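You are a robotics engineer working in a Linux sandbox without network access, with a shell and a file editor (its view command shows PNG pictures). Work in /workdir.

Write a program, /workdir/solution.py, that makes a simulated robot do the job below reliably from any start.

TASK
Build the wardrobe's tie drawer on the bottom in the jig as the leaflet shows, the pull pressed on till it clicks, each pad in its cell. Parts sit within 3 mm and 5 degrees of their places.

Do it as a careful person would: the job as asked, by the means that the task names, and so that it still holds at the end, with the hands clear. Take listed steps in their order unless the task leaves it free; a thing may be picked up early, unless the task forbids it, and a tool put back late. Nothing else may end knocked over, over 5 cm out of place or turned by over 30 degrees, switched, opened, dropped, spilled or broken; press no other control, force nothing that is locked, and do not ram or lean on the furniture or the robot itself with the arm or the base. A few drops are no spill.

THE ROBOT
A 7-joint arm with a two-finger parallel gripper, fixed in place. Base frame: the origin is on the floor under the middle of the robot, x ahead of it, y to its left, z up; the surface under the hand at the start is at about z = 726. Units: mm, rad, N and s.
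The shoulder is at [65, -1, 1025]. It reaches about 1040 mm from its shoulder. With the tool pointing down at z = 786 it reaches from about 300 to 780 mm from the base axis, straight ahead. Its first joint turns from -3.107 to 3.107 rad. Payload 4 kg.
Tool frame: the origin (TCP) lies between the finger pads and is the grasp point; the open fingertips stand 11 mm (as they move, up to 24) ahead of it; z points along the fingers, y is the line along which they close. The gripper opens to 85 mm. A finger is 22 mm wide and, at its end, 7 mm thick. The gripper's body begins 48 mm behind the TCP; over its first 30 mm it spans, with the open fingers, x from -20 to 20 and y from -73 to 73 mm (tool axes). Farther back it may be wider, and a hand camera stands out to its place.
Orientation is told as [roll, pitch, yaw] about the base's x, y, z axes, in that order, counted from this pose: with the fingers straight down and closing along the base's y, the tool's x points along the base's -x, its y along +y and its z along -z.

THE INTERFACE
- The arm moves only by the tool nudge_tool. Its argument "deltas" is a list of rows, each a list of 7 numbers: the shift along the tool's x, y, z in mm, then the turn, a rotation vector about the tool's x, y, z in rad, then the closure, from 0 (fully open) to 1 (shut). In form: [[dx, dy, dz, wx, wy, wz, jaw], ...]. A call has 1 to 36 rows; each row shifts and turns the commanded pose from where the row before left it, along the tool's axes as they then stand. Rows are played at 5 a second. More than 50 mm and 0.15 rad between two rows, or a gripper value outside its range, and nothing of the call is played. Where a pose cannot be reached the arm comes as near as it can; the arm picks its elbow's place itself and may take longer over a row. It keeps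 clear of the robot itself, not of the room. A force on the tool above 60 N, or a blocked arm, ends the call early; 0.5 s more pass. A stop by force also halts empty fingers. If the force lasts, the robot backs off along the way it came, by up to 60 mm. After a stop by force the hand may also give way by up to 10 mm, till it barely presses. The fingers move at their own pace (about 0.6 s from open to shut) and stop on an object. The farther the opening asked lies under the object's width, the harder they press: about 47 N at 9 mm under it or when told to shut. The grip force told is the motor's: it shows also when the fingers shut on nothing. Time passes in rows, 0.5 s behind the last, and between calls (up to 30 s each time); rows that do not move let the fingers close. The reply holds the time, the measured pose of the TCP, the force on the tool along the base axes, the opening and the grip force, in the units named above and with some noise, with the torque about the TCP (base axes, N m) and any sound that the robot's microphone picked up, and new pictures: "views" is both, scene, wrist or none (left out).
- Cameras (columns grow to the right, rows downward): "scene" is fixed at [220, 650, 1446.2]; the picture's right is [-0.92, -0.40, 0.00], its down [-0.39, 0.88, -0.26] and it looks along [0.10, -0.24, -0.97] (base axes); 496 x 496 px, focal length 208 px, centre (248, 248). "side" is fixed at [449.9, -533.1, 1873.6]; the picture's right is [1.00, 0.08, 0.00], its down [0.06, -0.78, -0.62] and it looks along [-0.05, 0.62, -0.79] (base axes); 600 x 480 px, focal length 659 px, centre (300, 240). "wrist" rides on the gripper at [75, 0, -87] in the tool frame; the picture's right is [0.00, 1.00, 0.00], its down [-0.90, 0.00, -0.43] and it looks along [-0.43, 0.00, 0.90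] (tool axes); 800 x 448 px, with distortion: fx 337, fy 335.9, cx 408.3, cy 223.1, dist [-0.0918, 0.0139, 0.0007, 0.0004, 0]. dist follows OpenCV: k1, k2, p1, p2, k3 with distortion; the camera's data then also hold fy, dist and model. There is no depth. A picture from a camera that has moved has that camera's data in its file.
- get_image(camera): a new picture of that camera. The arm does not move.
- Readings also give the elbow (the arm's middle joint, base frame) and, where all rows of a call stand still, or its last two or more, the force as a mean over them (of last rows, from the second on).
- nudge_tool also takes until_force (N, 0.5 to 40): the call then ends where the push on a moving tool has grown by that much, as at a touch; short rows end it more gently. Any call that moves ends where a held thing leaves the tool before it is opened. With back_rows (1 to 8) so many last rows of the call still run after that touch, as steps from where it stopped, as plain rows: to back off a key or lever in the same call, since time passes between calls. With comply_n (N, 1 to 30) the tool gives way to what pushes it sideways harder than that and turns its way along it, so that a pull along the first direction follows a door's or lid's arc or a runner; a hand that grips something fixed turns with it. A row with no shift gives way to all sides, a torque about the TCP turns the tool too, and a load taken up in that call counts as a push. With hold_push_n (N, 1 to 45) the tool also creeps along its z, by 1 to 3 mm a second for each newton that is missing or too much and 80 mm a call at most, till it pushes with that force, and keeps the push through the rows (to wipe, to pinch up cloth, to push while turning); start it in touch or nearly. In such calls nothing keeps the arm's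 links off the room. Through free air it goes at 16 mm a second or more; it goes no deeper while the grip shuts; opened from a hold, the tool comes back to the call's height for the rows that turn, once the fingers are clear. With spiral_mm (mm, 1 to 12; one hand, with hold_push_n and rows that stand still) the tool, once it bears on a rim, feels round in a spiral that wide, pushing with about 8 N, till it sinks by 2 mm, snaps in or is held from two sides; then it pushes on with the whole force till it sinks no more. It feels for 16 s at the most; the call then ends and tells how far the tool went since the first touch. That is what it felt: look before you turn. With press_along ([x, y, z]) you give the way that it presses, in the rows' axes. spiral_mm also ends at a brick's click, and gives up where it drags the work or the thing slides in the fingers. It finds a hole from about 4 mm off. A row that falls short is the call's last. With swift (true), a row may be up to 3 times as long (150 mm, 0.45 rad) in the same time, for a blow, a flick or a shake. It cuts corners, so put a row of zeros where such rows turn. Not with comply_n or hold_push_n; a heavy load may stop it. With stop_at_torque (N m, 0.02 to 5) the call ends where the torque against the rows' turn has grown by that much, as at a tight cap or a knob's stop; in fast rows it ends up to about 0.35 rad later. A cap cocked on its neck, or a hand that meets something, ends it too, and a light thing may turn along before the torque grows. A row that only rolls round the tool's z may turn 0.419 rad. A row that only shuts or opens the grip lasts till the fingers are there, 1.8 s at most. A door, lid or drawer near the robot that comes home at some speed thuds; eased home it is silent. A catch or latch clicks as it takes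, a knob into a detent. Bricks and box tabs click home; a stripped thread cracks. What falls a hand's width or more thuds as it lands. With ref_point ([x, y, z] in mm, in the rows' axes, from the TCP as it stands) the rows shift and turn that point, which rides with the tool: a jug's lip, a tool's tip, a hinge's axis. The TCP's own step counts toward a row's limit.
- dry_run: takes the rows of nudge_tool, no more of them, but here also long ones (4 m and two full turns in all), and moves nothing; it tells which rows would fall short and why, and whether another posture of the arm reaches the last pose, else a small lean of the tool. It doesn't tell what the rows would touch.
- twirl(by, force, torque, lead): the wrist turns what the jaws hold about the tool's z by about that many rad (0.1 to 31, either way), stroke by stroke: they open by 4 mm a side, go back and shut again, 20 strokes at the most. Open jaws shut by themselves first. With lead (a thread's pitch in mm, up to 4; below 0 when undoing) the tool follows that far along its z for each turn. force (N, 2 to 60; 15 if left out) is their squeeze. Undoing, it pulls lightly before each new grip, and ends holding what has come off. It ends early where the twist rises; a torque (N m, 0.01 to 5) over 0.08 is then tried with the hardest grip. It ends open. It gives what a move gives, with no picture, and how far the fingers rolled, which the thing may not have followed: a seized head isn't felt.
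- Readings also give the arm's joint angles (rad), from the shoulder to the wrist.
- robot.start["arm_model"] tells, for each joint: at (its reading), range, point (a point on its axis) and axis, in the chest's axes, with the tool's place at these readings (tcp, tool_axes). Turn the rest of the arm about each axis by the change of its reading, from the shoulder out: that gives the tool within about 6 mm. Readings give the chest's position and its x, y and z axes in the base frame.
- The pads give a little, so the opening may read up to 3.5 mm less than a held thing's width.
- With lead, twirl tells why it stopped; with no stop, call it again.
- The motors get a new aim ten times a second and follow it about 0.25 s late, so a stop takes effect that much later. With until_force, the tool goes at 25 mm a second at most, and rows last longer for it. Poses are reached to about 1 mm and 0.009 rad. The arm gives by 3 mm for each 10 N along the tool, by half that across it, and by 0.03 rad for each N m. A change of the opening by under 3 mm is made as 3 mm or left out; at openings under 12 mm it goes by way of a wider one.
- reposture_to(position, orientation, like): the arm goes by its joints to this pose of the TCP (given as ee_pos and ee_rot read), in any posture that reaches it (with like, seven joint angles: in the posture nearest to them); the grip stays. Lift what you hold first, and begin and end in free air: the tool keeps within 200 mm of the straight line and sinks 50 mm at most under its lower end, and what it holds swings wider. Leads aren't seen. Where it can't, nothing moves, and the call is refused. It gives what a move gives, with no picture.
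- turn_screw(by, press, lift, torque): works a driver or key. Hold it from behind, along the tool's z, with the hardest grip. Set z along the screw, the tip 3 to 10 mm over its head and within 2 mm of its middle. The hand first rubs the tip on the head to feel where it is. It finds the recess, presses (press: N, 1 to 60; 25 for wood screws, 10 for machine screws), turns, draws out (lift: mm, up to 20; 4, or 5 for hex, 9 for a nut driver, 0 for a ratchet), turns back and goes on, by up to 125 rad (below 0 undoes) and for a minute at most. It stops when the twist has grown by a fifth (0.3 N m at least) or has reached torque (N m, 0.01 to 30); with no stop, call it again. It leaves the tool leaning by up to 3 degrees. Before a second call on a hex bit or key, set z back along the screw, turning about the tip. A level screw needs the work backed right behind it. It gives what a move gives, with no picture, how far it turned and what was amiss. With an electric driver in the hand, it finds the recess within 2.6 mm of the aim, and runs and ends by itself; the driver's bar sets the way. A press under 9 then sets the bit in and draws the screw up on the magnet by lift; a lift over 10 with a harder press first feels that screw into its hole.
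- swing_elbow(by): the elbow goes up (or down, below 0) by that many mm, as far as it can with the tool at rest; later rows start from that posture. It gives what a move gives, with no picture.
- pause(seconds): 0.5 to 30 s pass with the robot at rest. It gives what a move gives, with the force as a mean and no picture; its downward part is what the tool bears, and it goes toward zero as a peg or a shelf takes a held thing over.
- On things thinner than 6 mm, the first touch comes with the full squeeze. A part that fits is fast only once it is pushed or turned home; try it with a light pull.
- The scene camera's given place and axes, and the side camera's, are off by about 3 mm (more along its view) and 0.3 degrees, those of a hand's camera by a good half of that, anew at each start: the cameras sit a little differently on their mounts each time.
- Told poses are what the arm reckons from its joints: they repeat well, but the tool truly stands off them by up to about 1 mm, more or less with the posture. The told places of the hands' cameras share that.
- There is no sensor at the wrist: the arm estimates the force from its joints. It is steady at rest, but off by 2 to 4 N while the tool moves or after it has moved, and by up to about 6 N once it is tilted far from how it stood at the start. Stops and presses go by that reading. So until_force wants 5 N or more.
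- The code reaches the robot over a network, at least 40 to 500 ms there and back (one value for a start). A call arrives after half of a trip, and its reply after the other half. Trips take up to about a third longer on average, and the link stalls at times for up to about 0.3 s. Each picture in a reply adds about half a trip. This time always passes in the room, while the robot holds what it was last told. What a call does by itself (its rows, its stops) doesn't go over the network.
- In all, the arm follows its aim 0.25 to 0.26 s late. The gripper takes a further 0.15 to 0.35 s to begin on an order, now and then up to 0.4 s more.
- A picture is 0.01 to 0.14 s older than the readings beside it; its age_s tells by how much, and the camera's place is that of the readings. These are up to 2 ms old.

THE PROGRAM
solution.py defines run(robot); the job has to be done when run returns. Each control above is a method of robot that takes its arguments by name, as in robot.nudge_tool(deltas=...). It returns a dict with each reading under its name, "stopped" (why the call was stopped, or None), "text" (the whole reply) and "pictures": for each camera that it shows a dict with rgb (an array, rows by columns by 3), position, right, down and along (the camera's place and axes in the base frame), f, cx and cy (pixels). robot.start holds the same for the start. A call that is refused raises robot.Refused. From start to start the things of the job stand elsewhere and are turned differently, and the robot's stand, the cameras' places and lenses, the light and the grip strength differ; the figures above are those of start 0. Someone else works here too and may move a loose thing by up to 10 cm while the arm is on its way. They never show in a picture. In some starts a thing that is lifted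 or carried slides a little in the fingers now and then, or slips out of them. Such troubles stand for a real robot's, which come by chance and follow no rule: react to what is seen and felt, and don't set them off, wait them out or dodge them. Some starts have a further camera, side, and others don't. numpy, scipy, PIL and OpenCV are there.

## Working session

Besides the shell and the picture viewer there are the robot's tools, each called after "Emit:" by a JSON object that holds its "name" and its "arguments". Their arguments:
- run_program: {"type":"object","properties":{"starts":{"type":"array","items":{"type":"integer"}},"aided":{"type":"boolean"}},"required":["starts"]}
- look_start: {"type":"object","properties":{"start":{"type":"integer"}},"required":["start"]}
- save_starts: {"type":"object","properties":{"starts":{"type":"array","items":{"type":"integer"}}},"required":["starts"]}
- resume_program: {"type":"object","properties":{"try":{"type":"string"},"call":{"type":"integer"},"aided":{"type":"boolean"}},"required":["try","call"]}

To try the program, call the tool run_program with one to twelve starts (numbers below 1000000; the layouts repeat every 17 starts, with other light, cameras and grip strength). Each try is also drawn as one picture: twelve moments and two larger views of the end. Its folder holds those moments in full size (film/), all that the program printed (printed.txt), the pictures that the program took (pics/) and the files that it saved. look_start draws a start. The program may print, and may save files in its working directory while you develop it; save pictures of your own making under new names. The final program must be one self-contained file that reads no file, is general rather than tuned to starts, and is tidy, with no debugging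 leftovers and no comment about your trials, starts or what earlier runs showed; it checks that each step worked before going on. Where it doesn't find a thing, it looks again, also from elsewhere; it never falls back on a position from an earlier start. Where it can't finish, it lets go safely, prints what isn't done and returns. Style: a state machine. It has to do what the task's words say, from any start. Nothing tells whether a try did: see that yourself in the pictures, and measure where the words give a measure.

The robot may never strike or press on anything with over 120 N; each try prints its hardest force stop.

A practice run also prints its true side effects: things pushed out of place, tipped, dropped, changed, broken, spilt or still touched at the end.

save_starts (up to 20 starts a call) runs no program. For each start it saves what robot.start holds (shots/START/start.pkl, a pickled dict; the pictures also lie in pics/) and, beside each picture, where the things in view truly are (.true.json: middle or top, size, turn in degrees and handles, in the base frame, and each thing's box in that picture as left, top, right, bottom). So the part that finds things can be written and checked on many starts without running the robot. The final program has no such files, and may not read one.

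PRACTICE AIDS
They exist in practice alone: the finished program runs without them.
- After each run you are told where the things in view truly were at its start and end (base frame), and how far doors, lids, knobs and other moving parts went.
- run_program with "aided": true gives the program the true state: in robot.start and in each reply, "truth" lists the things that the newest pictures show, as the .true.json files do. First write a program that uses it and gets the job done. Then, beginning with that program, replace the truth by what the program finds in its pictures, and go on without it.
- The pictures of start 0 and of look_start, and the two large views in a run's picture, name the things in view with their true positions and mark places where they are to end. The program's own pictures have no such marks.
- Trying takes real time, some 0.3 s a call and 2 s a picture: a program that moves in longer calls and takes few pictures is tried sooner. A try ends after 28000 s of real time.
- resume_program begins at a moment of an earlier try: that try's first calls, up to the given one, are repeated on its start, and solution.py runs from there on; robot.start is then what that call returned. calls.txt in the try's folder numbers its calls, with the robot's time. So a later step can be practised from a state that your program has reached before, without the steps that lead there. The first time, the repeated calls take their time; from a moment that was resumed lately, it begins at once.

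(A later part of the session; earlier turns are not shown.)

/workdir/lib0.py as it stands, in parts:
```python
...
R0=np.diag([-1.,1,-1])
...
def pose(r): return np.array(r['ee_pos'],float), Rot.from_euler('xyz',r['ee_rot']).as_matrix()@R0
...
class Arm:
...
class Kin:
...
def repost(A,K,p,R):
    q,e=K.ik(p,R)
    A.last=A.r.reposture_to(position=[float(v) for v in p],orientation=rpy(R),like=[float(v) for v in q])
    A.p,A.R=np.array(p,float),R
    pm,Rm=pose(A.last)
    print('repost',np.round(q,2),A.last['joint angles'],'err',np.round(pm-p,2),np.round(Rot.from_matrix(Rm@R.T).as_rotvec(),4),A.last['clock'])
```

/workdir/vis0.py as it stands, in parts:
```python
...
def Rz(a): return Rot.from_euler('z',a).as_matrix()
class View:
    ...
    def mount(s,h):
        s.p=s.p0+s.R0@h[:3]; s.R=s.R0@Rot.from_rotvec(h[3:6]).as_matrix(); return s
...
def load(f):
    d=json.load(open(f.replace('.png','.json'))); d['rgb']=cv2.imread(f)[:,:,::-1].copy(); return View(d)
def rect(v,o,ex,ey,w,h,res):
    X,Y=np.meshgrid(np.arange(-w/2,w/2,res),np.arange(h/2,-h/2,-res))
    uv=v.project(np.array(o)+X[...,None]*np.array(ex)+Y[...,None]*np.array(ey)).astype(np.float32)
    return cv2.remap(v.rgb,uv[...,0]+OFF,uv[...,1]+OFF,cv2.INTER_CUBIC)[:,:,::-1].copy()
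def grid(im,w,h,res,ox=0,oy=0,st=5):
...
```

```bash
cd /workdir; cat > geo2.py <<'E'
from vis0 import *
P='runs/004_start1/pics/'
x=np.load('tmp/h004.npy')
J=Rz(-np.pi/2); c=np.array([415.,-45,0])
def WW(p): return (np.asarray(p)@Rz(x[14]).T+[x[12],x[13],0])@J.T+c
X,Y,Z=J.T
def r(n,o,ex,ey,ox=0,oy=0,w=40,h=40,res=.1):
    v=load(P+f'{n:03d}_wrist.png').mount(x)
    return grid(rect(v,WW(o),ex,ey,w,h,res),w,h,res,ox,oy)
L=[r(10,(-205,85,783),X,Y,0,85),r(10,(-205,30,783),X,Y,0,30),r(13,(-305,120,783),X,Y,0,120),r(14,(-305,58,783),X,Y,0,58),
   r(13,(-355,120,795),X,Y,0,120),r(14,(-355,50,795),X,Y,0,50),r(23,(-355,0,793),X,Y,0,0),r(21,(-199,50,740),Y,Z,50,740),
   r(37,(192,58,755),Y,Z,58,755),r(37,(192,105,755),Y,Z,105,755),r(34,(318,30,750),Y,Z,30,750)]
v=load(P+'046_wrist.png').mount(x); a=np.radians(-95); e=np.array([np.cos(a),np.sin(a),0]); f=np.array([-np.sin(a),np.cos(a),0])
L.append(grid(rect(v,np.array([584,-45,725])-45*e,f,Z,40,40,.1),40,40,.1))
cv2.imwrite('tmp/a.png',np.vstack([np.hstack(L[i:i+4]) for i in (0,4,8)]))
E
python3 geo2.py
```

```text
(no output)
```

View /workdir/tmp/a.png

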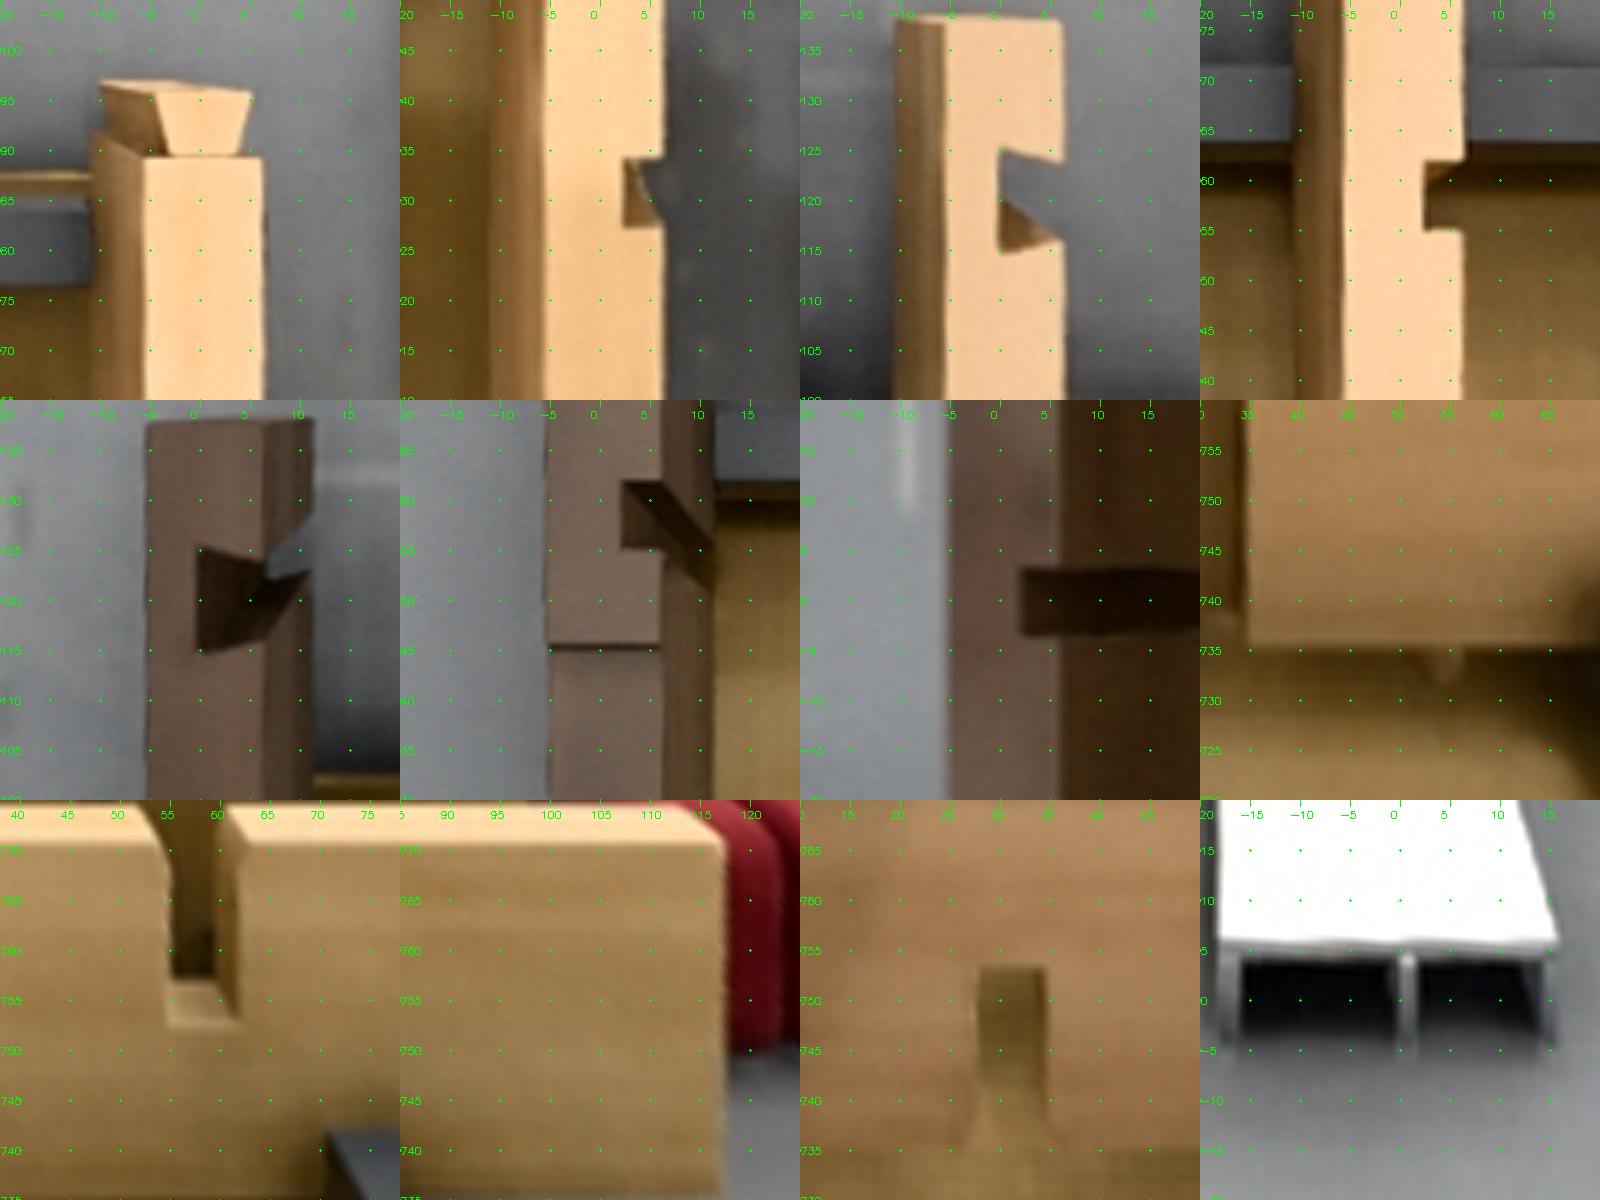

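```bash
cd /workdir; cat > ex3.py <<'E'
def run(robot):
    A=Arm(robot);K=Kin(robot.start)
    T=robot.start['truth']
    b=[t for t in T if t['name']=='drawer bottom'][0]
    J=Rz(np.radians(b['yaw'])); c=np.array([*b['centre'][:2],0.])
    repost(A,K,c+[0,0,1000],J@Rz(-np.pi/2)@R0)
    def err(p,R):
        pm,Rm=pose(A.last); return pm-p,Rot.from_matrix(Rm@R.T).as_rotvec()
    def raw(p,R,hold=0):
        rows=A.rows(A.p,A.R,p,R,0.7)+[[0,0,0,0,0,0,.7]]*hold
        A.last=robot.nudge_tool(deltas=rows); A.p,A.R=p,R
    def show(tag,p,R):
        e,w=err(p,R); print(tag,np.round(J.T@e,2),np.round(J.T@w*1000,1),A.last['wrist_force'],A.last['torque'],A.last['clock'])
    for (x,y,az) in ((-120,0,-90),(0,96,0),(0,-96,180),(58,0,-90)):
        R=J@Rz(np.radians(az))@R0; p=c+J@[x,y,860.]
        raw(p+[0,0,50],R); raw(p,R); show('arrive',p,R)
        raw(p,R); show(' wait',p,R)
        for i in range(4):
            e,w=err(p,R)
            raw(A.p-e,Rot.from_rotvec(-w).as_matrix()@A.R); show(' corr',p,R)
        for i in range(6):
            d=np.array([0,0,-2. if i<3 else -10]); p=p+d
            raw(A.p+d,A.R); show(' down',p,R)
        for i in range(6):
            d=J@[.2,0,0]; p=p+d
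            raw(A.p+d,A.R); show(' x+.2',p,R)
        for i in range(6):
            d=Rz(.001); R=d@R
            raw(A.p,d@A.R); show(' yaw+1',p,R)
E
cat lib0.py ex3.py > solution.py
```

```text
(no output)
```

Emit:
{"name": "run_program", "arguments": {"starts": [4], "aided": true}}

```text
start 4: the program ran to its end; ended at 100 s after 101 calls; force stops 0; side effects: none; picture: runs/005_start4/film.png
truly, at the start (base frame, mm): drawer side middle [216.0, 513.0, 755.0], turned -45.0 degrees; drawer side middle [180.0, 548.0, 755.0], turned 135.0 degrees; beech drawer back middle [145.0, 583.0, 759.0], turned -135.0 degrees; walnut drawer front middle [110.0, 619.0, 765.0], turned -135.0 degrees; long divider middle [499.0, 230.0, 753.0], turned 45.0 degrees; long divider middle [520.0, 209.0, 753.0], turned 45.0 degrees; short divider middle [541.0, 187.0, 753.0], turned 45.0 degrees; short divider middle [562.0, 166.0, 753.0], turned 45.0 degrees; short divider middle [583.0, 145.0, 753.0], turned 45.0 degrees; watch cushion middle [617.0, -55.0, 737.0], turned 106.0 degrees; watch cushion middle [458.0, 66.0, 737.0], turned 115.0 degrees; watch cushion middle [539.0, -6.0, 737.0], turned 165.0 degrees; ring pad middle [707.0, 121.0, 735.0], turned -145.0 degrees; ring pad middle [717.0, 303.0, 735.0], turned -130.0 degrees; edge pull middle [464.0, 507.0, 725.0], turned 81.0 degrees; drawer bottom middle [361.0, 368.0, 736.0], turned -45.0 degrees
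truly, at the end (base frame, mm): drawer side middle [216.0, 513.0, 755.0], turned -45.0 degrees; drawer side middle [180.0, 548.0, 755.0], turned 135.0 degrees; beech drawer back middle [145.0, 583.0, 759.0], turned -135.0 degrees; walnut drawer front middle [110.0, 619.0, 765.0], turned -135.0 degrees; long divider middle [499.0, 230.0, 753.0], turned 45.0 degrees; long divider middle [520.0, 209.0, 753.0], turned 45.0 degrees; short divider middle [541.0, 187.0, 753.0], turned 45.0 degrees; short divider middle [562.0, 166.0, 753.0], turned 45.0 degrees; short divider middle [583.0, 145.0, 753.0], turned 45.0 degrees; watch cushion middle [617.0, -55.0, 737.0], turned 106.0 degrees; watch cushion middle [458.0, 66.0, 737.0], turned 115.0 degrees; watch cushion middle [539.0, -6.0, 737.0], turned 165.0 degrees; ring pad middle [707.0, 121.0, 735.0], turned -145.0 degrees; ring pad middle [717.0, 303.0, 735.0], turned -130.0 degrees; edge pull middle [464.0, 507.0, 725.0], turned 81.0 degrees; drawer bottom middle [361.0, 368.0, 736.0], turned -45.0 degrees
78.2] [-1.1, 0.9, -0.2] [-0.28, -0.13, 0.15] 78.6
 yaw+1 [-4.59  2.94 -4.2 ] [  11.6   -6.  -179.2] [-1.3, 0.9, -0.2] [-0.28, -0.16, 0.14] 79.5
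arrive [-60.33 -94.68 -59.2 ] [   11.5     2.2 -1752. ] [-0.2, 0.2, 0.5] [-0.14, 0.06, 0.1] 81.2
 wait [-59.98 -94.75 -58.7 ] [   11.5     2.2 -1752. ] [-0.4, 0.1, 0.6] [-0.14, 0.03, 0.1] 82.0
 corr [-59.98 -94.75 -58.7 ] [   11.5     2.2 -1752. ] [-0.4, 0.1, 0.6] [-0.13, 0.05, 0.1] 82.8
 corr [-60.05 -94.82 -58.8 ] [   11.5     2.2 -1752. ] [-0.2, 0.1, 0.6] [-0.14, 0.06, 0.1] 83.5
 corr [-59.98 -94.75 -58.8 ] [   11.5     2.2 -1752. ] [-0.4, 0.1, 0.6] [-0.14, 0.04, 0.1] 84.3
 corr [-59.98 -94.75 -58.8 ] [   11.5     2.2 -1752. ] [-0.4, 0.1, 0.5] [-0.14, 0.04, 0.1] 85.2
 down [-59.98 -94.75 -58.7 ] [   11.5     2.2 -1752. ] [-0.3, -0.4, 0.6] [0.02, 0.14, 0.12] 86.0
 down [-60.12 -94.61 -58.7 ] [   11.5     2.2 -1752. ] [-0.4, 0.2, 0.7] [-0.09, -0.04, 0.07] 86.8
 down [-60.26 -94.89 -58.9 ] [   11.5     2.2 -1752. ] [-0.5, 0.7, 0.6] [-0.19, -0.07, 0.14] 87.6
 down [-59.06 -95.95 -54.2 ] [ 1.3000e+01  4.0000e-01 -1.7539e+03] [0.2, -0.2, 1.0] [-0.05, 0.03, 0.0] 88.4
 down [-57.93 -96.8  -53.6 ] [   10.2   -12.3 -1763. ] [-1.2, 0.6, 0.6] [-0.28, 0.07, 0.05] 89.3
 down [-58.07 -96.8  -43.5 ] [   10.2   -12.3 -1763. ] [-1.3, 0.7, 0.8] [-0.29, 0.05, 0.05] 90.1
 x+.2 [-58.27 -96.66 -43.4 ] [   10.2   -12.3 -1763. ] [-1.2, 0.7, 0.8] [-0.29, 0.07, 0.04] 90.9
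 x+.2 [-58.33 -96.66 -43.5 ] [   10.2   -12.3 -1763. ] [-1.4, 0.5, 0.6] [-0.19, 0.06, -0.01] 91.7
 x+.2 [-58.6  -96.73 -43.5 ] [   10.2   -12.3 -1763. ] [-1.4, 0.6, 0.5] [-0.2, 0.06, -0.01] 92.5
 x+.2 [-58.8  -96.73 -43.5 ] [   10.2   -12.3 -1763. ] [-1.6, 0.3, 0.9] [-0.19, -0.01, -0.01] 93.3
 x+.2 [-59.07 -96.66 -43.5 ] [   10.2   -12.3 -1763. ] [-1.6, 0.3, 0.9] [-0.19, -0.02, -0.01] 94.1
 x+.2 [-59.2  -96.59 -43.4 ] [   13.4   -12.7 -1762.9] [-1.5, 0.3, 0.5] [-0.17, -0.06, -0.05] 94.9
 yaw+1 [-59.2  -96.73 -43.5 ] [   10.2   -12.3 -1764. ] [-1.5, 0.3, 0.6] [-0.17, -0.06, -0.05] 95.7
 yaw+1 [-59.34 -96.87 -43.6 ] [   10.2   -12.3 -1763. ] [-1.3, 0.2, 0.7] [-0.22, -0.07, 0.02] 96.5
 yaw+1 [-59.34 -96.73 -43.4 ] [   10.2   -12.3 -1764. ] [-1.2, 0.5, 0.5] [-0.14, -0.1, 0.06] 97.3
 yaw+1 [-59.2  -96.73 -43.5 ] [   10.2   -12.3 -1767. ] [-1.1, 0.5, 0.6] [-0.14, -0.08, 0.07] 98.1
 yaw+1 [-59.27 -96.66 -43.4 ] [   10.2   -12.3 -1768. ] [-1.1, 0.5, 0.6] [-0.13, -0.09, 0.07] 98.9
 yaw+1 [-59.34 -97.3  -43.4 ] [   10.2   -12.3 -1769. ] [-0.8, 0.8, 0.2] [-0.15, -0.08, -0.04] 99.7
```

```bash
cd /workdir; head -54 runs/005_start4/printed.txt
```

```text
repost [ 0.88  0.43  0.    1.45 -0.    1.26 -0.1 ] [0.915, 0.435, 0.045, 1.452, -0.019, 1.258, -0.079] err [ 0.   0.6 -0.6] [-0.0028 -0.      0.0022] 7.2
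arrive [-0.21  0.71 -0.3 ] [ 0.   2.  -1.8] [-1.4, -0.6, 1.4] [-0.08, -0.14, 0.16] 10.2
 wait [0.   0.21 0.2 ] [ 2.   2.  -1.8] [-1.7, -0.6, 1.1] [-0.09, -0.22, 0.15] 11.0
 corr [-0.07  0.28  0.2 ] [ 2.   2.  -1.8] [-1.8, -0.5, 1.1] [-0.1, -0.23, 0.15] 11.8
 corr [ 0.5  -0.42 -0.9 ] [ 0.  -4.   3.2] [-1.4, -0.4, 1.2] [-0.03, -0.11, 0.14] 12.8
 corr [-0.92 -0.57  0.2 ] [ 0.  -4.   5.2] [-0.9, -0.4, 1.1] [-0.09, 0.02, 0.13] 13.6
 corr [0.78 0.57 0.2 ] [-7.   7.  -5.8] [-0.9, -0.1, 1.1] [0.06, -0.07, 0.0] 14.3
 down [0.71 0.64 0.7 ] [-7.   7.  -3.8] [-0.8, 0.3, 0.7] [-0.14, -0.11, 0.15] 15.9
 down [0.71 0.64 1.5 ] [-9.   7.  -3.8] [-0.9, 0.2, 1.0] [-0.09, -0.05, 0.06] 16.7
 down [0.78 0.57 1.1 ] [-9.   7.  -3.8] [-0.8, 0.3, 1.8] [-0.04, -0.12, 0.01] 17.5
 down [0.36 0.71 0.8 ] [-4.   5.  -5.8] [-1.0, -0.6, 0.6] [0.01, -0.09, 0.16] 18.3
 down [ 0.22 -0.14  0.7 ] [-2.   3.  -5.8] [-0.6, -0.7, 1.4] [-0.02, -0.15, 0.08] 19.1
 down [0.29 0.35 0.  ] [-2.   3.  -5.8] [-0.8, -0.9, 1.6] [0.13, -0.01, 0.12] 20.7
 x+.2 [0.09 0.35 0.  ] [-2.   3.  -5.8] [-0.8, -0.8, 1.6] [0.12, -0.01, 0.11] 21.5
 x+.2 [-0.11  0.35  0.  ] [-2.   3.  -5.8] [-0.8, -0.9, 1.5] [0.13, -0.01, 0.11] 22.3
 x+.2 [0.82 0.07 0.  ] [-2.   5.  -5.8] [-1.1, 0.0, 1.5] [-0.01, -0.04, 0.1] 23.1
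 x+.2 [0.48 0.21 0.1 ] [-2.   5.  -5.8] [-1.1, 0.0, 1.4] [-0.02, -0.05, 0.1] 23.9
 x+.2 [0.28 0.07 0.  ] [-2.   3.  -5.8] [-1.1, 0.0, 1.4] [-0.01, -0.05, 0.1] 24.7
 x+.2 [0.15 0.14 0.  ] [-2.   3.  -5.8] [-1.0, 0.0, 1.4] [-0.01, -0.03, 0.1] 25.5
 yaw+1 [0.08 0.07 0.  ] [-2.   3.  -6.8] [-1.0, -0.1, 1.3] [0.0, -0.03, 0.1] 26.3
 yaw+1 [0.08 0.07 0.  ] [-2.   3.  -7.8] [-1.1, 0.0, 1.3] [-0.02, -0.05, 0.1] 27.1
 yaw+1 [0.08 0.07 0.  ] [-2.   3.  -8.8] [-1.1, -0.1, 1.4] [0.0, -0.05, 0.1] 27.9
 yaw+1 [0.08 0.07 0.  ] [-2.   3.  -9.8] [-1.0, 0.1, 1.5] [-0.03, -0.03, 0.1] 28.7
 yaw+1 [0.08 0.07 0.  ] [ -2.    3.  -10.8] [-1.2, 0.0, 1.5] [-0.02, -0.05, 0.1] 29.5
 yaw+1 [0.15 0.14 0.  ] [-2.   3.  -2.8] [-0.9, 0.1, 1.2] [0.03, 0.02, 0.04] 30.3
arrive [-0.14  0.03  0.3 ] [4.  0.  1.4] [-0.4, -0.9, 0.5] [0.05, 0.02, 0.09] 34.3
 wait [ 0.07 -0.33  0.1 ] [4.  0.  1.4] [-0.2, -1.0, 0.3] [0.09, 0.04, 0.09] 35.1
 corr [ 0.07 -0.47  0.3 ] [-5.   2.   1.4] [-0.7, -0.5, 0.3] [-0.03, 0.02, 0.1] 35.9
 corr [ 0.21  0.94 -0.5 ] [ 3.  -0.  -8.6] [-0.8, -0.8, 0.8] [-0.07, -0.01, 0.02] 36.7
 corr [ 0.21 -0.19  0.5 ] [4.  0.  1.4] [0.1, -0.3, 1.0] [-0.07, 0.13, 0.04] 37.5
 corr [-1.27 -0.12 -0.5 ] [-5.   2.   1.4] [-0.4, -0.6, 1.2] [-0.06, -0.08, 0.14] 38.3
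 down [-1.06 -0.19 -0.8 ] [-5.   2.   1.4] [-0.4, -0.4, 1.7] [-0.04, 0.01, 0.0] 39.1
 down [-1.06  0.1  -0.2 ] [-5.   2.   1.4] [-0.5, -0.6, 1.3] [0.1, 0.03, -0.01] 39.9
 down [-1.27  0.03 -0.3 ] [-5.   2.  -0.6] [-1.0, -0.6, 1.5] [0.08, -0.03, 0.16] 40.7
 down [-0.57 -0.68 -0.5 ] [-5.   2.   1.4] [-1.4, 0.3, 2.0] [-0.1, -0.06, 0.07] 41.6
 down [-0.57 -0.26  0.  ] [-5.   2.   1.4] [-1.0, -1.1, 0.9] [0.13, -0.2, 0.09] 42.4
 down [-0.71  0.17 -1.1 ] [-5.   2.   1.4] [-0.9, -0.7, 0.4] [0.02, 0.0, 0.08] 43.2
 x+.2 [-1.19  0.17 -0.6 ] [-5.   2.   1.4] [-1.0, -1.0, 0.3] [0.05, 0.0, 0.08] 44.0
 x+.2 [-1.39  0.17 -0.7 ] [-5.   2.   1.4] [-1.0, -1.0, 0.4] [0.06, 0.0, 0.08] 44.8
 x+.2 [-0.03 -0.12 -0.6 ] [-5.   2.   0.4] [-1.2, -0.4, 0.2] [-0.14, -0.03, -0.01] 45.6
 x+.2 [-0.45 -0.05 -0.4 ] [-5.   2.   1.4] [-1.1, -0.5, 0.2] [-0.13, -0.02, -0.01] 46.4
 x+.2 [-0.65 -0.05 -0.5 ] [-5.   2.   1.4] [-1.1, -0.4, 0.3] [-0.14, -0.01, -0.01] 47.2
 x+.2 [-0.85 -0.05 -0.5 ] [-5.   2.   1.4] [-0.9, -0.6, 0.3] [-0.11, 0.02, -0.02] 48.0
 yaw+1 [-0.85 -0.05 -0.5 ] [-5.   2.   0.4] [-1.0, -0.4, 0.4] [-0.14, 0.0, -0.01] 48.8
 yaw+1 [-0.85 -0.05 -0.5 ] [-5.   2.  -0.6] [-0.9, -0.4, 0.4] [-0.14, 0.0, -0.02] 49.6
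 yaw+1 [-0.78  0.03 -0.4 ] [-5.   2.   7.4] [-0.9, -0.3, 0.1] [-0.13, 0.04, 0.04] 50.4
 yaw+1 [-0.92 -0.12 -0.6 ] [-5.   2.   6.4] [-1.1, -0.3, 0.2] [-0.12, 0.01, 0.04] 51.2
 yaw+1 [-0.85 -0.05 -0.5 ] [-5.   2.   5.4] [-1.2, -0.4, 0.1] [-0.12, 0.0, 0.03] 52.0
 yaw+1 [-0.85 -0.05 -0.5 ] [-5.   2.   4.4] [-1.3, -0.4, 0.1] [-0.11, -0.01, 0.03] 52.8
arrive [-1.2  10.65 -6.7 ] [   5.    -0.5 -211.2] [-0.9, 0.2, 1.4] [-0.27, -0.05, 0.17] 59.0
 wait [-1.2  10.51 -5.9 ] [   7.    -0.7 -211.2] [-1.0, 0.2, 1.6] [-0.27, -0.07, 0.17] 59.8
 corr [-2.12  8.88 -5.5 ] [   5.    -0.5 -192.2] [-0.2, 0.1, 0.9] [-0.05, 0.04, 0.03] 60.6
 corr [-2.19  7.26 -4.7 ] [   7.    -0.6 -183.2] [-0.4, 0.8, 0.9] [-0.18, 0.08, 0.08] 61.4
 corr [-3.46  6.27 -4.6 ] [   7.    -0.6 -174.2] [0.3, 0.3, 1.0] [-0.14, 0.14, 0.05] 62.2
```

```bash
cd /workdir; cat > ex4.py <<'E'
import pickle
def run(robot):
    A=Arm(robot);K=Kin(robot.start)
    T=robot.start['truth']
    b=[t for t in T if t['name']=='drawer bottom'][0]
    J=Rz(np.radians(b['yaw'])); c=np.array([*b['centre'][:2],0.])
    R=J@Rz(-np.pi/2)@R0; p=c+[0,0,900]
    repost(A,K,p,R)
    log=[]
    def raw(p,R,tag):
        rows=A.rows(A.p,A.R,p,R,0.)+[[0,0,0,0,0,0,0.]]
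        A.last=robot.nudge_tool(deltas=rows); A.p,A.R=p,R
        log.append((tag,p,R,{k:v for k,v in A.last.items() if k not in('pictures','truth')}))
    for k in range(6):
        for s in [1]*12+[-1]*12:
            if k<3: raw(A.p+np.eye(3)[k]*.25*s,A.R,k)
            else: raw(A.p,Rot.from_rotvec(np.eye(3)[k-3]*.002*s).as_matrix()@A.R,k)
    pickle.dump((p,R,log),open('log.pkl','wb'))
E
cat lib0.py ex4.py > solution.py
```

```text
(no output)
```

Emit:
{"name": "run_program", "arguments": {"starts": [4], "aided": true}}

```text
start 4: the program ran to its end; ended at 152 s after 145 calls; force stops 0; side effects: none; picture: runs/006_start4/film.png
truly, at the start (base frame, mm): drawer side middle [216.0, 513.0, 755.0], turned -45.0 degrees; drawer side middle [180.0, 548.0, 755.0], turned 135.0 degrees; beech drawer back middle [145.0, 583.0, 759.0], turned -135.0 degrees; walnut drawer front middle [110.0, 619.0, 765.0], turned -135.0 degrees; long divider middle [499.0, 230.0, 753.0], turned 45.0 degrees; long divider middle [520.0, 209.0, 753.0], turned 45.0 degrees; short divider middle [541.0, 187.0, 753.0], turned 45.0 degrees; short divider middle [562.0, 166.0, 753.0], turned 45.0 degrees; short divider middle [583.0, 145.0, 753.0], turned 45.0 degrees; watch cushion middle [617.0, -55.0, 737.0], turned 106.0 degrees; watch cushion middle [458.0, 66.0, 737.0], turned 115.0 degrees; watch cushion middle [539.0, -6.0, 737.0], turned 165.0 degrees; ring pad middle [707.0, 121.0, 735.0], turned -145.0 degrees; ring pad middle [717.0, 303.0, 735.0], turned -130.0 degrees; edge pull middle [464.0, 507.0, 725.0], turned 81.0 degrees; drawer bottom middle [361.0, 368.0, 736.0], turned -45.0 degrees
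truly, at the end (base frame, mm): drawer side middle [216.0, 513.0, 755.0], turned -45.0 degrees; drawer side middle [180.0, 548.0, 755.0], turned 135.0 degrees; beech drawer back middle [145.0, 583.0, 759.0], turned -135.0 degrees; walnut drawer front middle [110.0, 619.0, 765.0], turned -135.0 degrees; long divider middle [499.0, 230.0, 753.0], turned 45.0 degrees; long divider middle [520.0, 209.0, 753.0], turned 45.0 degrees; short divider middle [541.0, 187.0, 753.0], turned 45.0 degrees; short divider middle [562.0, 166.0, 753.0], turned 45.0 degrees; short divider middle [583.0, 145.0, 753.0], turned 45.0 degrees; watch cushion middle [617.0, -55.0, 737.0], turned 106.0 degrees; watch cushion middle [458.0, 66.0, 737.0], turned 115.0 degrees; watch cushion middle [539.0, -6.0, 737.0], turned 165.0 degrees; ring pad middle [707.0, 121.0, 735.0], turned -145.0 degrees; ring pad middle [717.0, 303.0, 735.0], turned -130.0 degrees; edge pull middle [464.0, 507.0, 725.0], turned 81.0 degrees; drawer bottom middle [361.0, 368.0, 736.0], turned -45.0 degrees
repost [ 0.88  0.54  0.    1.63 -0.    0.97 -0.1 ] [0.874, 0.538, -0.009, 1.632, 0.002, 0.974, -0.093] err [ 0.1 -0.4 -0.1] [0.0021 0.0021 0.0052] 7.3
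```

```bash
cd /workdir; cat > an4.py <<'E'
import pickle,numpy as np
from lib0 import *
import matplotlib
E
python3 - <<'E'
import pickle,numpy as np,sys
sys.path.insert(0,'/workdir')
from lib0 import *
p0,R0_,log=pickle.load(open('/workdir/runs/006_start4/log.pkl','rb'))
last=None
for tag,p,R,r in log:
    pm,Rm=pose(r)
    cmd=np.r_[p-p0,1000*Rot.from_matrix(R@R0_.T).as_rotvec()]
    got=np.r_[pm-p0,1000*Rot.from_matrix(Rm@R0_.T).as_rotvec()]
    if last is None or np.abs(got-last)[:3].max()>.22 or np.abs(got-last)[3:].max()>1.5:
        print(tag,round(cmd[tag],2),np.round(got,1).tolist(),r['joint angles'])
    last=got
E
```

```text
0 0.25 [0.1, -0.5, -0.1, 2.1, 2.1, 5.2] [0.874, 0.538, -0.009, 1.632, 0.002, 0.974, -0.093]
0 0.5 [1.1, 0.1, 0.0, 2.1, 2.1, 5.2] [0.874, 0.539, -0.009, 1.628, 0.002, 0.976, -0.091]
0 1.5 [2.3, -0.1, 0.0, 2.1, 2.1, 5.2] [0.871, 0.541, -0.009, 1.625, 0.002, 0.976, -0.089]
0 2.75 [3.3, 0.6, 0.0, 2.1, 2.1, 5.2] [0.871, 0.543, -0.009, 1.621, 0.002, 0.977, -0.089]
0 3.0 [3.6, -0.3, 0.2, 2.1, 2.1, 5.2] [0.869, 0.543, -0.009, 1.623, 0.002, 0.977, -0.086]
0 2.5 [3.2, 0.6, -0.1, 2.1, 2.1, 5.2] [0.871, 0.543, -0.009, 1.621, 0.002, 0.977, -0.089]
0 2.25 [2.3, -0.1, -0.1, 2.1, 2.1, 5.2] [0.871, 0.541, -0.009, 1.625, 0.002, 0.976, -0.089]
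0 1.25 [1.0, 0.2, -0.3, 2.1, 2.1, 5.2] [0.874, 0.539, -0.009, 1.628, 0.002, 0.974, -0.091]
0 0.0 [-0.1, -0.2, -0.2, 2.1, 2.1, 5.2] [0.874, 0.538, -0.009, 1.632, 0.002, 0.972, -0.093]
1 0.25 [-0.5, 0.3, 0.0, 2.1, 2.1, 5.2] [0.876, 0.538, -0.009, 1.63, 0.002, 0.974, -0.094]
1 0.75 [0.4, 1.0, -0.1, 2.1, 2.1, 5.2] [0.874, 0.539, -0.009, 1.627, 0.002, 0.976, -0.094]
1 1.5 [-0.3, 1.6, -0.1, 2.1, 2.1, 5.2] [0.878, 0.539, -0.009, 1.627, 0.002, 0.976, -0.096]
1 2.0 [0.5, 2.3, -0.1, 2.1, 2.1, 5.2] [0.876, 0.543, -0.009, 1.623, 0.002, 0.977, -0.096]
1 2.5 [-0.3, 3.1, -0.2, 2.1, 2.1, 5.2] [0.88, 0.543, -0.009, 1.621, 0.002, 0.977, -0.098]
1 2.0 [0.7, 2.2, 0.0, 2.1, 2.1, 5.2] [0.876, 0.541, -0.009, 1.623, 0.002, 0.977, -0.096]
1 1.5 [-0.5, 1.8, 0.0, 2.1, 2.1, 5.2] [0.878, 0.539, -0.009, 1.627, 0.002, 0.976, -0.096]
1 1.0 [0.4, 0.9, 0.1, 2.1, 2.1, 5.2] [0.874, 0.539, -0.009, 1.627, 0.002, 0.976, -0.094]
1 0.0 [-0.6, 0.3, 0.1, 2.1, 2.1, 5.2] [0.876, 0.538, -0.009, 1.63, 0.002, 0.974, -0.094]
2 0.75 [0.3, -0.6, 1.2, 2.1, 2.1, 5.2] [0.873, 0.536, -0.009, 1.63, 0.002, 0.976, -0.093]
2 2.25 [0.0, -0.6, 1.9, 2.1, 2.1, 5.2] [0.873, 0.534, -0.009, 1.628, 0.002, 0.979, -0.093]
2 1.5 [0.1, -0.7, 1.0, 2.1, 2.1, 5.2] [0.873, 0.536, -0.01, 1.63, 0.002, 0.976, -0.093]
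2 0.25 [0.0, -0.7, 0.0, 2.1, 2.1, 5.2] [0.873, 0.538, -0.01, 1.632, 0.002, 0.972, -0.093]
3 8.0 [-0.1, -0.2, -0.1, 7.8, -5.0, -3.8] [0.878, 0.532, -0.007, 1.641, 0.003, 0.96, -0.103]
3 12.0 [-0.1, -0.2, -0.2, 12.7, 1.4, -3.8] [0.869, 0.531, -0.012, 1.642, -0.005, 0.958, -0.094]
3 22.0 [-0.4, -0.1, 0.8, 22.6, -0.0, -3.7] [0.864, 0.527, -0.014, 1.649, -0.009, 0.949, -0.089]
3 14.0 [0.0, -0.1, 0.4, 8.5, 1.4, -3.8] [0.871, 0.534, -0.01, 1.637, -0.002, 0.965, -0.096]
3 2.0 [-0.1, 0.0, 0.5, 2.1, -5.0, -3.8] [0.88, 0.534, -0.007, 1.634, 0.005, 0.969, -0.106]
4 2.0 [0.0, -0.1, 0.6, -3.5, 3.5, -2.8] [0.878, 0.539, -0.007, 1.625, 0.003, 0.981, -0.103]
4 10.0 [0.1, -0.2, 0.6, 3.6, 9.2, -3.8] [0.869, 0.539, -0.012, 1.627, -0.003, 0.977, -0.094]
4 14.0 [0.1, 0.0, 0.4, -0.7, 16.3, -3.9] [0.867, 0.545, -0.012, 1.616, -0.005, 0.991, -0.093]
4 24.0 [-0.1, 0.4, -0.4, 0.0, 22.6, -1.9] [0.862, 0.548, -0.016, 1.614, -0.01, 0.995, -0.086]
4 14.0 [-0.3, 0.4, -0.2, -1.4, 11.3, -1.8] [0.871, 0.543, -0.01, 1.621, -0.002, 0.984, -0.096]
4 2.0 [-0.3, 0.5, -0.2, 3.5, 3.5, -1.8] [0.873, 0.538, -0.01, 1.632, 0.0, 0.972, -0.098]
4 0.0 [0.2, -0.4, 0.2, -2.8, -2.8, -1.8] [0.88, 0.538, -0.007, 1.63, 0.007, 0.974, -0.105]
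5 6.0 [0.3, -0.4, 0.1, -2.1, -2.1, 7.2] [0.878, 0.538, -0.009, 1.63, 0.009, 0.974, -0.098]
5 14.0 [0.3, -0.4, 0.1, -2.8, -2.8, 15.2] [0.876, 0.538, -0.01, 1.63, 0.01, 0.974, -0.091]
5 24.0 [0.3, -0.4, 0.1, -2.1, -2.1, 24.2] [0.874, 0.538, -0.014, 1.63, 0.012, 0.974, -0.084]
5 18.0 [0.3, -0.4, 0.1, -2.8, -2.8, 15.2] [0.876, 0.538, -0.01, 1.63, 0.01, 0.974, -0.091]
5 10.0 [0.2, -0.3, 0.1, -2.8, -2.8, 7.2] [0.878, 0.538, -0.009, 1.63, 0.009, 0.974, -0.098]
5 -0.0 [0.1, -0.2, 0.0, -2.1, -2.1, -1.8] [0.88, 0.538, -0.007, 1.63, 0.009, 0.974, -0.106]
```

```bash
cd /workdir; cat > ex5.py <<'E'
import pickle
def run(robot):
    A=Arm(robot);K=Kin(robot.start)
    T=robot.start['truth']
    b=[t for t in T if t['name']=='drawer bottom'][0]
    J=Rz(np.radians(b['yaw'])); c=np.array([*b['centre'][:2],0.])
    R=J@Rz(-np.pi/2)@R0; p=c+[0,0,900]
    repost(A,K,p,R)
    log=[]
    def raw(d):
        r=robot.nudge_tool(deltas=[[float(v) for v in d]+[0.],[0.]*7,[0.]*7],views='wrist')
        cam={k:v for k,v in r['pictures']['wrist'].items() if k!='rgb'}
        log.append((d,cam,{k:v for k,v in r.items() if k not in('pictures','truth')}))
    raw(np.zeros(6))
    for k in (0,1,2,5,3):
        u=1 if k<3 else .00873
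        for s in (2.3,2.3,2.3,-3.4,-3.4,5.3,5.3,-10.7,1.3,1.3,1.3,-3.9):
            raw(np.eye(6)[k]*s*u)
    pickle.dump(log,open('log.pkl','wb'))
E
cat lib0.py ex5.py > solution.py
```

```text
(no output)
```

Emit:
{"name": "run_program", "arguments": {"starts": [4], "aided": true}}

```text
start 4: the program ran to its end; ended at 84 s after 62 calls; force stops 0; side effects: none; picture: runs/007_start4/film.png
truly, at the start (base frame, mm): drawer side middle [216.0, 513.0, 755.0], turned -45.0 degrees; drawer side middle [180.0, 548.0, 755.0], turned 135.0 degrees; beech drawer back middle [145.0, 583.0, 759.0], turned -135.0 degrees; walnut drawer front middle [110.0, 619.0, 765.0], turned -135.0 degrees; long divider middle [499.0, 230.0, 753.0], turned 45.0 degrees; long divider middle [520.0, 209.0, 753.0], turned 45.0 degrees; short divider middle [541.0, 187.0, 753.0], turned 45.0 degrees; short divider middle [562.0, 166.0, 753.0], turned 45.0 degrees; short divider middle [583.0, 145.0, 753.0], turned 45.0 degrees; watch cushion middle [617.0, -55.0, 737.0], turned 106.0 degrees; watch cushion middle [458.0, 66.0, 737.0], turned 115.0 degrees; watch cushion middle [539.0, -6.0, 737.0], turned 165.0 degrees; ring pad middle [707.0, 121.0, 735.0], turned -145.0 degrees; ring pad middle [717.0, 303.0, 735.0], turned -130.0 degrees; edge pull middle [464.0, 507.0, 725.0], turned 81.0 degrees; drawer bottom middle [361.0, 368.0, 736.0], turned -45.0 degrees
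truly, at the end (base frame, mm): drawer side middle [216.0, 513.0, 755.0], turned -45.0 degrees; drawer side middle [180.0, 548.0, 755.0], turned 135.0 degrees; beech drawer back middle [145.0, 583.0, 759.0], turned -135.0 degrees; walnut drawer front middle [110.0, 619.0, 765.0], turned -135.0 degrees; long divider middle [499.0, 230.0, 753.0], turned 45.0 degrees; long divider middle [520.0, 209.0, 753.0], turned 45.0 degrees; short divider middle [541.0, 187.0, 753.0], turned 45.0 degrees; short divider middle [562.0, 166.0, 753.0], turned 45.0 degrees; short divider middle [583.0, 145.0, 753.0], turned 45.0 degrees; watch cushion middle [617.0, -55.0, 737.0], turned 106.0 degrees; watch cushion middle [458.0, 66.0, 737.0], turned 115.0 degrees; watch cushion middle [539.0, -6.0, 737.0], turned 165.0 degrees; ring pad middle [707.0, 121.0, 735.0], turned -145.0 degrees; ring pad middle [717.0, 303.0, 735.0], turned -130.0 degrees; edge pull middle [464.0, 507.0, 725.0], turned 81.0 degrees; drawer bottom middle [361.0, 368.0, 736.0], turned -45.0 degrees
repost [ 0.88  0.54  0.    1.63 -0.    0.97 -0.1 ] [0.874, 0.538, -0.009, 1.632, 0.002, 0.974, -0.093] err [ 0.1 -0.4 -0.1] [0.0021 0.0021 0.0052] 7.3
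```

```bash
cd /workdir; cat > an5.py <<'E'
import pickle,numpy as np,sys
from lib0 import *
log=pickle.load(open(sys.argv[1]+'/log.pkl','rb'))
def cam(c):
    u,_,vt=np.linalg.svd(np.array([c['right'],c['down'],c['along']]).T); return np.array(c['position']),u@vt
M=[];
for d,c,r in log:
    p,R=pose(r); cp,cR=cam(c); M.append((R.T@(cp-p),R.T@cR))
mp=np.mean([m[0] for m in M],0); mR=Rot.from_matrix([m[1] for m in M]).mean().as_matrix()
last=None
np.set_printoptions(suppress=True,linewidth=200)
for d,c,r in log:
    cp,cR=cam(c); R=cR@mR.T; p=cp-R@mp; pe,Re=pose(r)
    if last: print(np.round(np.r_[d[:3],np.degrees(d[3:])],2),np.round(last[1].T@(p-last[0]),2),np.round(np.degrees(Rot.from_matrix(last[1].T@R).as_rotvec()),3),'| ee-cam',np.round(R.T@(pe-p),2),np.round(np.degrees(Rot.from_matrix(R.T@Re).as_rotvec()),2))
    last=p,R
E
python3 an5.py runs/007_start4
```

```text
[2.3 0.  0.  0.  0.  0. ] [ 1.95 -0.69 -0.02] [ 0.009 -0.019 -0.013] | ee-cam [0.14 0.01 0.01] [-0.01  0.03  0.01]
[2.3 0.  0.  0.  0.  0. ] [ 2.7   0.13 -0.19] [-0.002  0.012  0.02 ] | ee-cam [-0.09  0.39  0.09] [-0.    0.01 -0.01]
[2.3 0.  0.  0.  0.  0. ] [1.63 0.39 0.2 ] [-0.019  0.002 -0.003] | ee-cam [ 0.05  0.07 -0.01] [ 0.01  0.01 -0.01]
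[-3.4 -0.  -0.  -0.  -0.  -0. ] [-3.09 -0.32 -0.28] [ 0.016  0.016 -0.001] | ee-cam [0.38 0.17 0.07] [-0.   -0.   -0.01]
[-3.4 -0.  -0.  -0.  -0.  -0. ] [-2.53  0.14  0.51] [-0.001  0.012 -0.003] | ee-cam [-0.06 -0.12 -0.04] [-0.   -0.01 -0.  ]
[5.3 0.  0.  0.  0.  0. ] [ 5.13  0.5  -0.43] [-0.001 -0.022  0.014] | ee-cam [-0.03 -0.11  0.09] [-0.    0.01 -0.02]
[5.3 0.  0.  0.  0.  0. ] [ 4.88 -0.44  0.3 ] [-0.006 -0.002 -0.02 ] | ee-cam [0.11 0.14 0.19] [0.01 0.01 0.  ]
[-10.7  -0.   -0.   -0.   -0.   -0. ] [-10.38   0.34  -0.03] [ 0.025  0.056 -0.009] | ee-cam [0.03 0.03 0.02] [-0.02 -0.05  0.01]
[1.3 0.  0.  0.  0.  0. ] [0.9  0.12 0.03] [-0.011 -0.057  0.032] | ee-cam [ 0.04  0.26 -0.11] [-0.01  0.01 -0.02]
[1.3 0.  0.  0.  0.  0. ] [ 1.22 -0.88  0.12] [-0.003  0.01  -0.025] | ee-cam [-0.18  0.01 -0.02] [-0.01  0.    0.  ]
[1.3 0.  0.  0.  0.  0. ] [ 1.4   0.29 -0.31] [-0.007 -0.006  0.008] | ee-cam [0.25 0.02 0.09] [ 0.    0.01 -0.  ]
[-3.9 -0.  -0.  -0.  -0.  -0. ] [-3.95 -0.19  0.41] [0.017 0.008 0.002] | ee-cam [ 0.03 -0.03 -0.13] [-0.01 -0.   -0.01]
[0.  2.3 0.  0.  0.  0. ] [-0.2   2.18 -0.09] [0.003 0.012 0.009] | ee-cam [-0.06  0.06 -0.24] [-0.02 -0.01 -0.01]
[0.  2.3 0.  0.  0.  0. ] [ 0.1   2.55 -0.23] [-0.007 -0.02   0.004] | ee-cam [-0.03  0.19  0.08] [-0.01  0.01 -0.02]
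[0.  2.3 0.  0.  0.  0. ] [ 0.55  2.56 -0.01] [-0.    -0.003 -0.013] | ee-cam [ 0.26 -0.1   0.19] [-0.01  0.01 -0.01]
[-0.  -3.4 -0.  -0.  -0.  -0. ] [-0.38 -3.27  0.23] [ 0.007  0.017 -0.   ] | ee-cam [ 0.09  0.19 -0.03] [-0.02 -0.01 -0.01]
[-0.  -3.4 -0.  -0.  -0.  -0. ] [ 0.04 -3.42 -0.03] [-0.023 -0.029 -0.003] | ee-cam [0.34 0.08 0.  ] [ 0.01  0.02 -0.  ]
[0.  5.3 0.  0.  0.  0. ] [ 0.04  5.03 -0.12] [-0.003 -0.003 -0.008] | ee-cam [ 0.21 -0.08  0.01] [0.01 0.02 0.  ]
[0.  5.3 0.  0.  0.  0. ] [ 0.01  5.6  -0.08] [0.027 0.028 0.009] | ee-cam [-0.26 -0.03  0.17] [-0.02 -0.   -0.  ]
[ -0.  -10.7  -0.   -0.   -0.   -0. ] [ -0.12 -11.43  -0.09] [-0.009 -0.024 -0.006] | ee-cam [0.06 0.24 0.  ] [-0.01  0.02  0.  ]
[0.  1.3 0.  0.  0.  0. ] [-0.1   1.54 -0.16] [0.007 0.032 0.001] | ee-cam [0.01 0.11 0.06] [-0.02 -0.01  0.  ]
[0.  1.3 0.  0.  0.  0. ] [-0.11  1.36  0.06] [-0.006 -0.024 -0.004] | ee-cam [ 0.05  0.09 -0.01] [-0.01  0.01  0.  ]
[0.  1.3 0.  0.  0.  0. ] [ 0.02  0.96 -0.38] [0.012 0.015 0.009] | ee-cam [-0.19  0.05  0.37] [-0.02 -0.   -0.01]
[-0.  -3.9 -0.  -0.  -0.  -0. ] [ 0.44 -3.09  0.31] [-0.006  0.001 -0.008] | ee-cam [-0.12  0.11 -0.03] [-0.02 -0.    0.  ]
[0.  0.  2.3 0.  0.  0. ] [0.29 0.17 2.61] [-0.02   0.008  0.01 ] | ee-cam [-0.2   0.16  0.16] [ 0.   -0.01 -0.01]
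[0.  0.  2.3 0.  0.  0. ] [-0.39  0.09  2.17] [-0.003 -0.021 -0.009] | ee-cam [ 0.11  0.   -0.21] [0.01 0.01 0.  ]
[0.  0.  2.3 0.  0.  0. ] [ 0.22 -0.13  2.31] [0.027 0.006 0.023] | ee-cam [0.03 0.   0.08] [-0.02  0.   -0.02]
[-0.  -0.  -3.4 -0.  -0.  -0. ] [ 0.17 -0.1  -3.08] [-0.011  0.016 -0.024] | ee-cam [-0.13  0.24 -0.04] [-0.01 -0.01  0.  ]
[-0.  -0.  -3.4 -0.  -0.  -0. ] [-0.22  0.19 -3.01] [-0.001 -0.007  0.009] | ee-cam [-0.12 -0.18 -0.43] [-0.01 -0.01 -0.01]
[0.  0.  5.3 0.  0.  0. ] [ 0.11 -0.12  4.47] [-0.006 -0.024 -0.001] | ee-cam [-0.02  0.16 -0.2 ] [-0.    0.02 -0.01]
[0.  0.  5.3 0.  0.  0. ] [-0.13  0.15  5.61] [0.001 0.007 0.006] | ee-cam [-0.03 -0.11 -0.11] [-0.    0.01 -0.01]
[ -0.   -0.  -10.7  -0.   -0.   -0. ] [ -0.04   0.2  -10.67] [-0.004  0.021 -0.014] | ee-cam [ 0.16 -0.49  0.06] [ 0.   -0.01  0.  ]
[0.  0.  1.3 0.  0.  0. ] [-0.03 -0.25  1.58] [-0.017 -0.018 -0.002] | ee-cam [ 0.04  0.05 -0.01] [0.02 0.01 0.  ]
[0.  0.  1.3 0.  0.  0. ] [-0.29 -0.03  0.69] [ 0.014 -0.006  0.01 ] | ee-cam [ 0.19 -0.05  0.09] [ 0.    0.01 -0.01]
[0.  0.  1.3 0.  0.  0. ] [0.22 0.1  1.01] [-0.009  0.006 -0.005] | ee-cam [ 0.04  0.07 -0.11] [ 0.01  0.01 -0.  ]
[-0.  -0.  -3.9 -0.  -0.  -0. ] [ 0.01 -0.04 -2.69] [ 0.022  0.009 -0.004] | ee-cam [ 0.03 -0.05 -0.33] [-0.01 -0.    0.  ]
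[0.   0.   0.   0.   0.   1.15] [ 0.15 -0.82 -0.41] [-0.    -0.009  1.393] | ee-cam [ 0.09 -0.15 -0.11] [ 0.05  0.01 -0.02]
[0.   0.   0.   0.   0.   1.15] [ 0.07  0.52 -0.89] [0.007 0.009 1.008] | ee-cam [-0.12 -0.24  0.09] [-0.02  0.01  0.01]
[0.   0.   0.   0.   0.   1.15] [-0.01 -0.1   0.28] [-0.022 -0.015  1.353] | ee-cam [-0.11  0.   -0.09] [0.01 0.03 0.09]
[-0.  -0.  -0.  -0.  -0.  -1.7] [-0.02  0.13 -0.09] [ 0.025  0.    -1.495] | ee-cam [-0.15 -0.06  0.  ] [-0.02  0.02  0.04]
[-0.  -0.  -0.  -0.  -0.  -1.7] [-0.03 -0.31 -0.02] [ 0.001 -0.026 -1.89 ] | ee-cam [-0.12  0.1   0.13] [0.04 0.04 0.03]
[0.   0.   0.   0.   0.   2.65] [-0.01  0.28  0.11] [0.003 0.016 2.721] | ee-cam [-0.11 -0.04  0.02] [0.03 0.03 0.01]
[0.   0.   0.   0.   0.   2.65] [-0.04 -0.11 -0.01] [-0.004  0.001  2.497] | ee-cam [-0.07  0.08 -0.07] [-0.02  0.04  0.03]
[-0.   -0.   -0.   -0.   -0.   -5.35] [0.08 0.31 1.16] [-0.029  0.033 -5.281] | ee-cam [-0.13  0.04 -0.23] [ 0.07 -0.01 -0.02]
[0.   0.   0.   0.   0.   0.65] [ 0.22  0.1  -1.3 ] [ 0.02  -0.001  0.496] | ee-cam [-0.14 -0.42 -0.13] [-0.01 -0.01  0.  ]
[0.   0.   0.   0.   0.   0.65] [-0.3   0.04  0.06] [-0.006 -0.026  0.853] | ee-cam [ 0.09 -0.38 -0.09] [0.05 0.02 0.01]
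[0.   0.   0.   0.   0.   0.65] [ 0.04 -0.11 -0.28] [0.012 0.015 0.51 ] | ee-cam [ 0.04 -0.27  0.19] [-0.02  0.01  0.01]
[-0.   -0.   -0.   -0.   -0.   -1.95] [-0.17 -0.22  1.18] [-0.034 -0.025 -1.801] | ee-cam [ 0.07  0.1  -0.09] [0.02 0.03 0.04]
[0.   0.   0.   1.15 0.   0.  ] [ 0.08 -0.43 -0.24] [1.003 0.142 0.024] | ee-cam [ 0.06  0.31 -0.05] [0.05 0.   0.01]
[0.   0.   0.   1.15 0.   0.  ] [ 0.13  0.54 -0.09] [ 1.002  0.132 -0.01 ] | ee-cam [-0.07  0.06  0.03] [ 0.02 -0.01  0.02]
[0.   0.   0.   1.15 0.   0.  ] [0.36 0.14 0.02] [ 1.375 -0.279 -0.01 ] | ee-cam [-0.21 -0.02 -0.19] [-0.04 -0.08  0.05]
[-0.  -0.  -0.  -1.7 -0.  -0. ] [-0.25 -0.4  -0.15] [-1.798  0.07  -0.055] | ee-cam [0.18 0.24 0.17] [-0.02 -0.04 -0.02]
[-0.  -0.  -0.  -1.7 -0.  -0. ] [ 0.39 -0.3  -0.01] [-1.478 -0.208  0.002] | ee-cam [-0.28  0.19  0.3 ] [ 0.03 -0.06 -0.02]
[0.   0.   0.   2.65 0.   0.  ] [-1.    0.35  0.37] [ 2.175  0.273 -0.092] | ee-cam [ 0.15 -0.16 -0.06] [-0.03  0.01 -0.05]
[0.   0.   0.   2.65 0.   0.  ] [ 0.2   0.21 -0.01] [ 2.88  -0.145 -0.028] | ee-cam [ 0.03 -0.16  0.04] [-0.04 -0.08 -0.  ]
[-0.   -0.   -0.   -5.35 -0.   -0.  ] [-0.01 -0.38 -0.21] [-5.016 -0.111  0.039] | ee-cam [ 0.11 -0.15  0.07] [-0.01 -0.02 -0.04]
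[0.   0.   0.   0.65 0.   0.  ] [0.15 0.14 0.06] [0.51  0.053 0.004] | ee-cam [-0.11 -0.22  0.12] [-0.01 -0.02  0.01]
[0.   0.   0.   0.65 0.   0.  ] [ 0.03  0.27 -0.24] [0.512 0.066 0.007] | ee-cam [-0.07 -0.28  0.15] [-0.    0.03  0.  ]
[0.   0.   0.   0.65 0.   0.  ] [-0.01 -0.05  0.09] [0.484 0.089 0.013] | ee-cam [ 0.01 -0.16  0.06] [ 0.03 -0.06 -0.07]
[-0.   -0.   -0.   -1.95 -0.   -0.  ] [-0.06 -0.04 -0.04] [-1.838 -0.227  0.009] | ee-cam [-0.07 -0.12 -0.11] [ 0.04 -0.    0.04]
```

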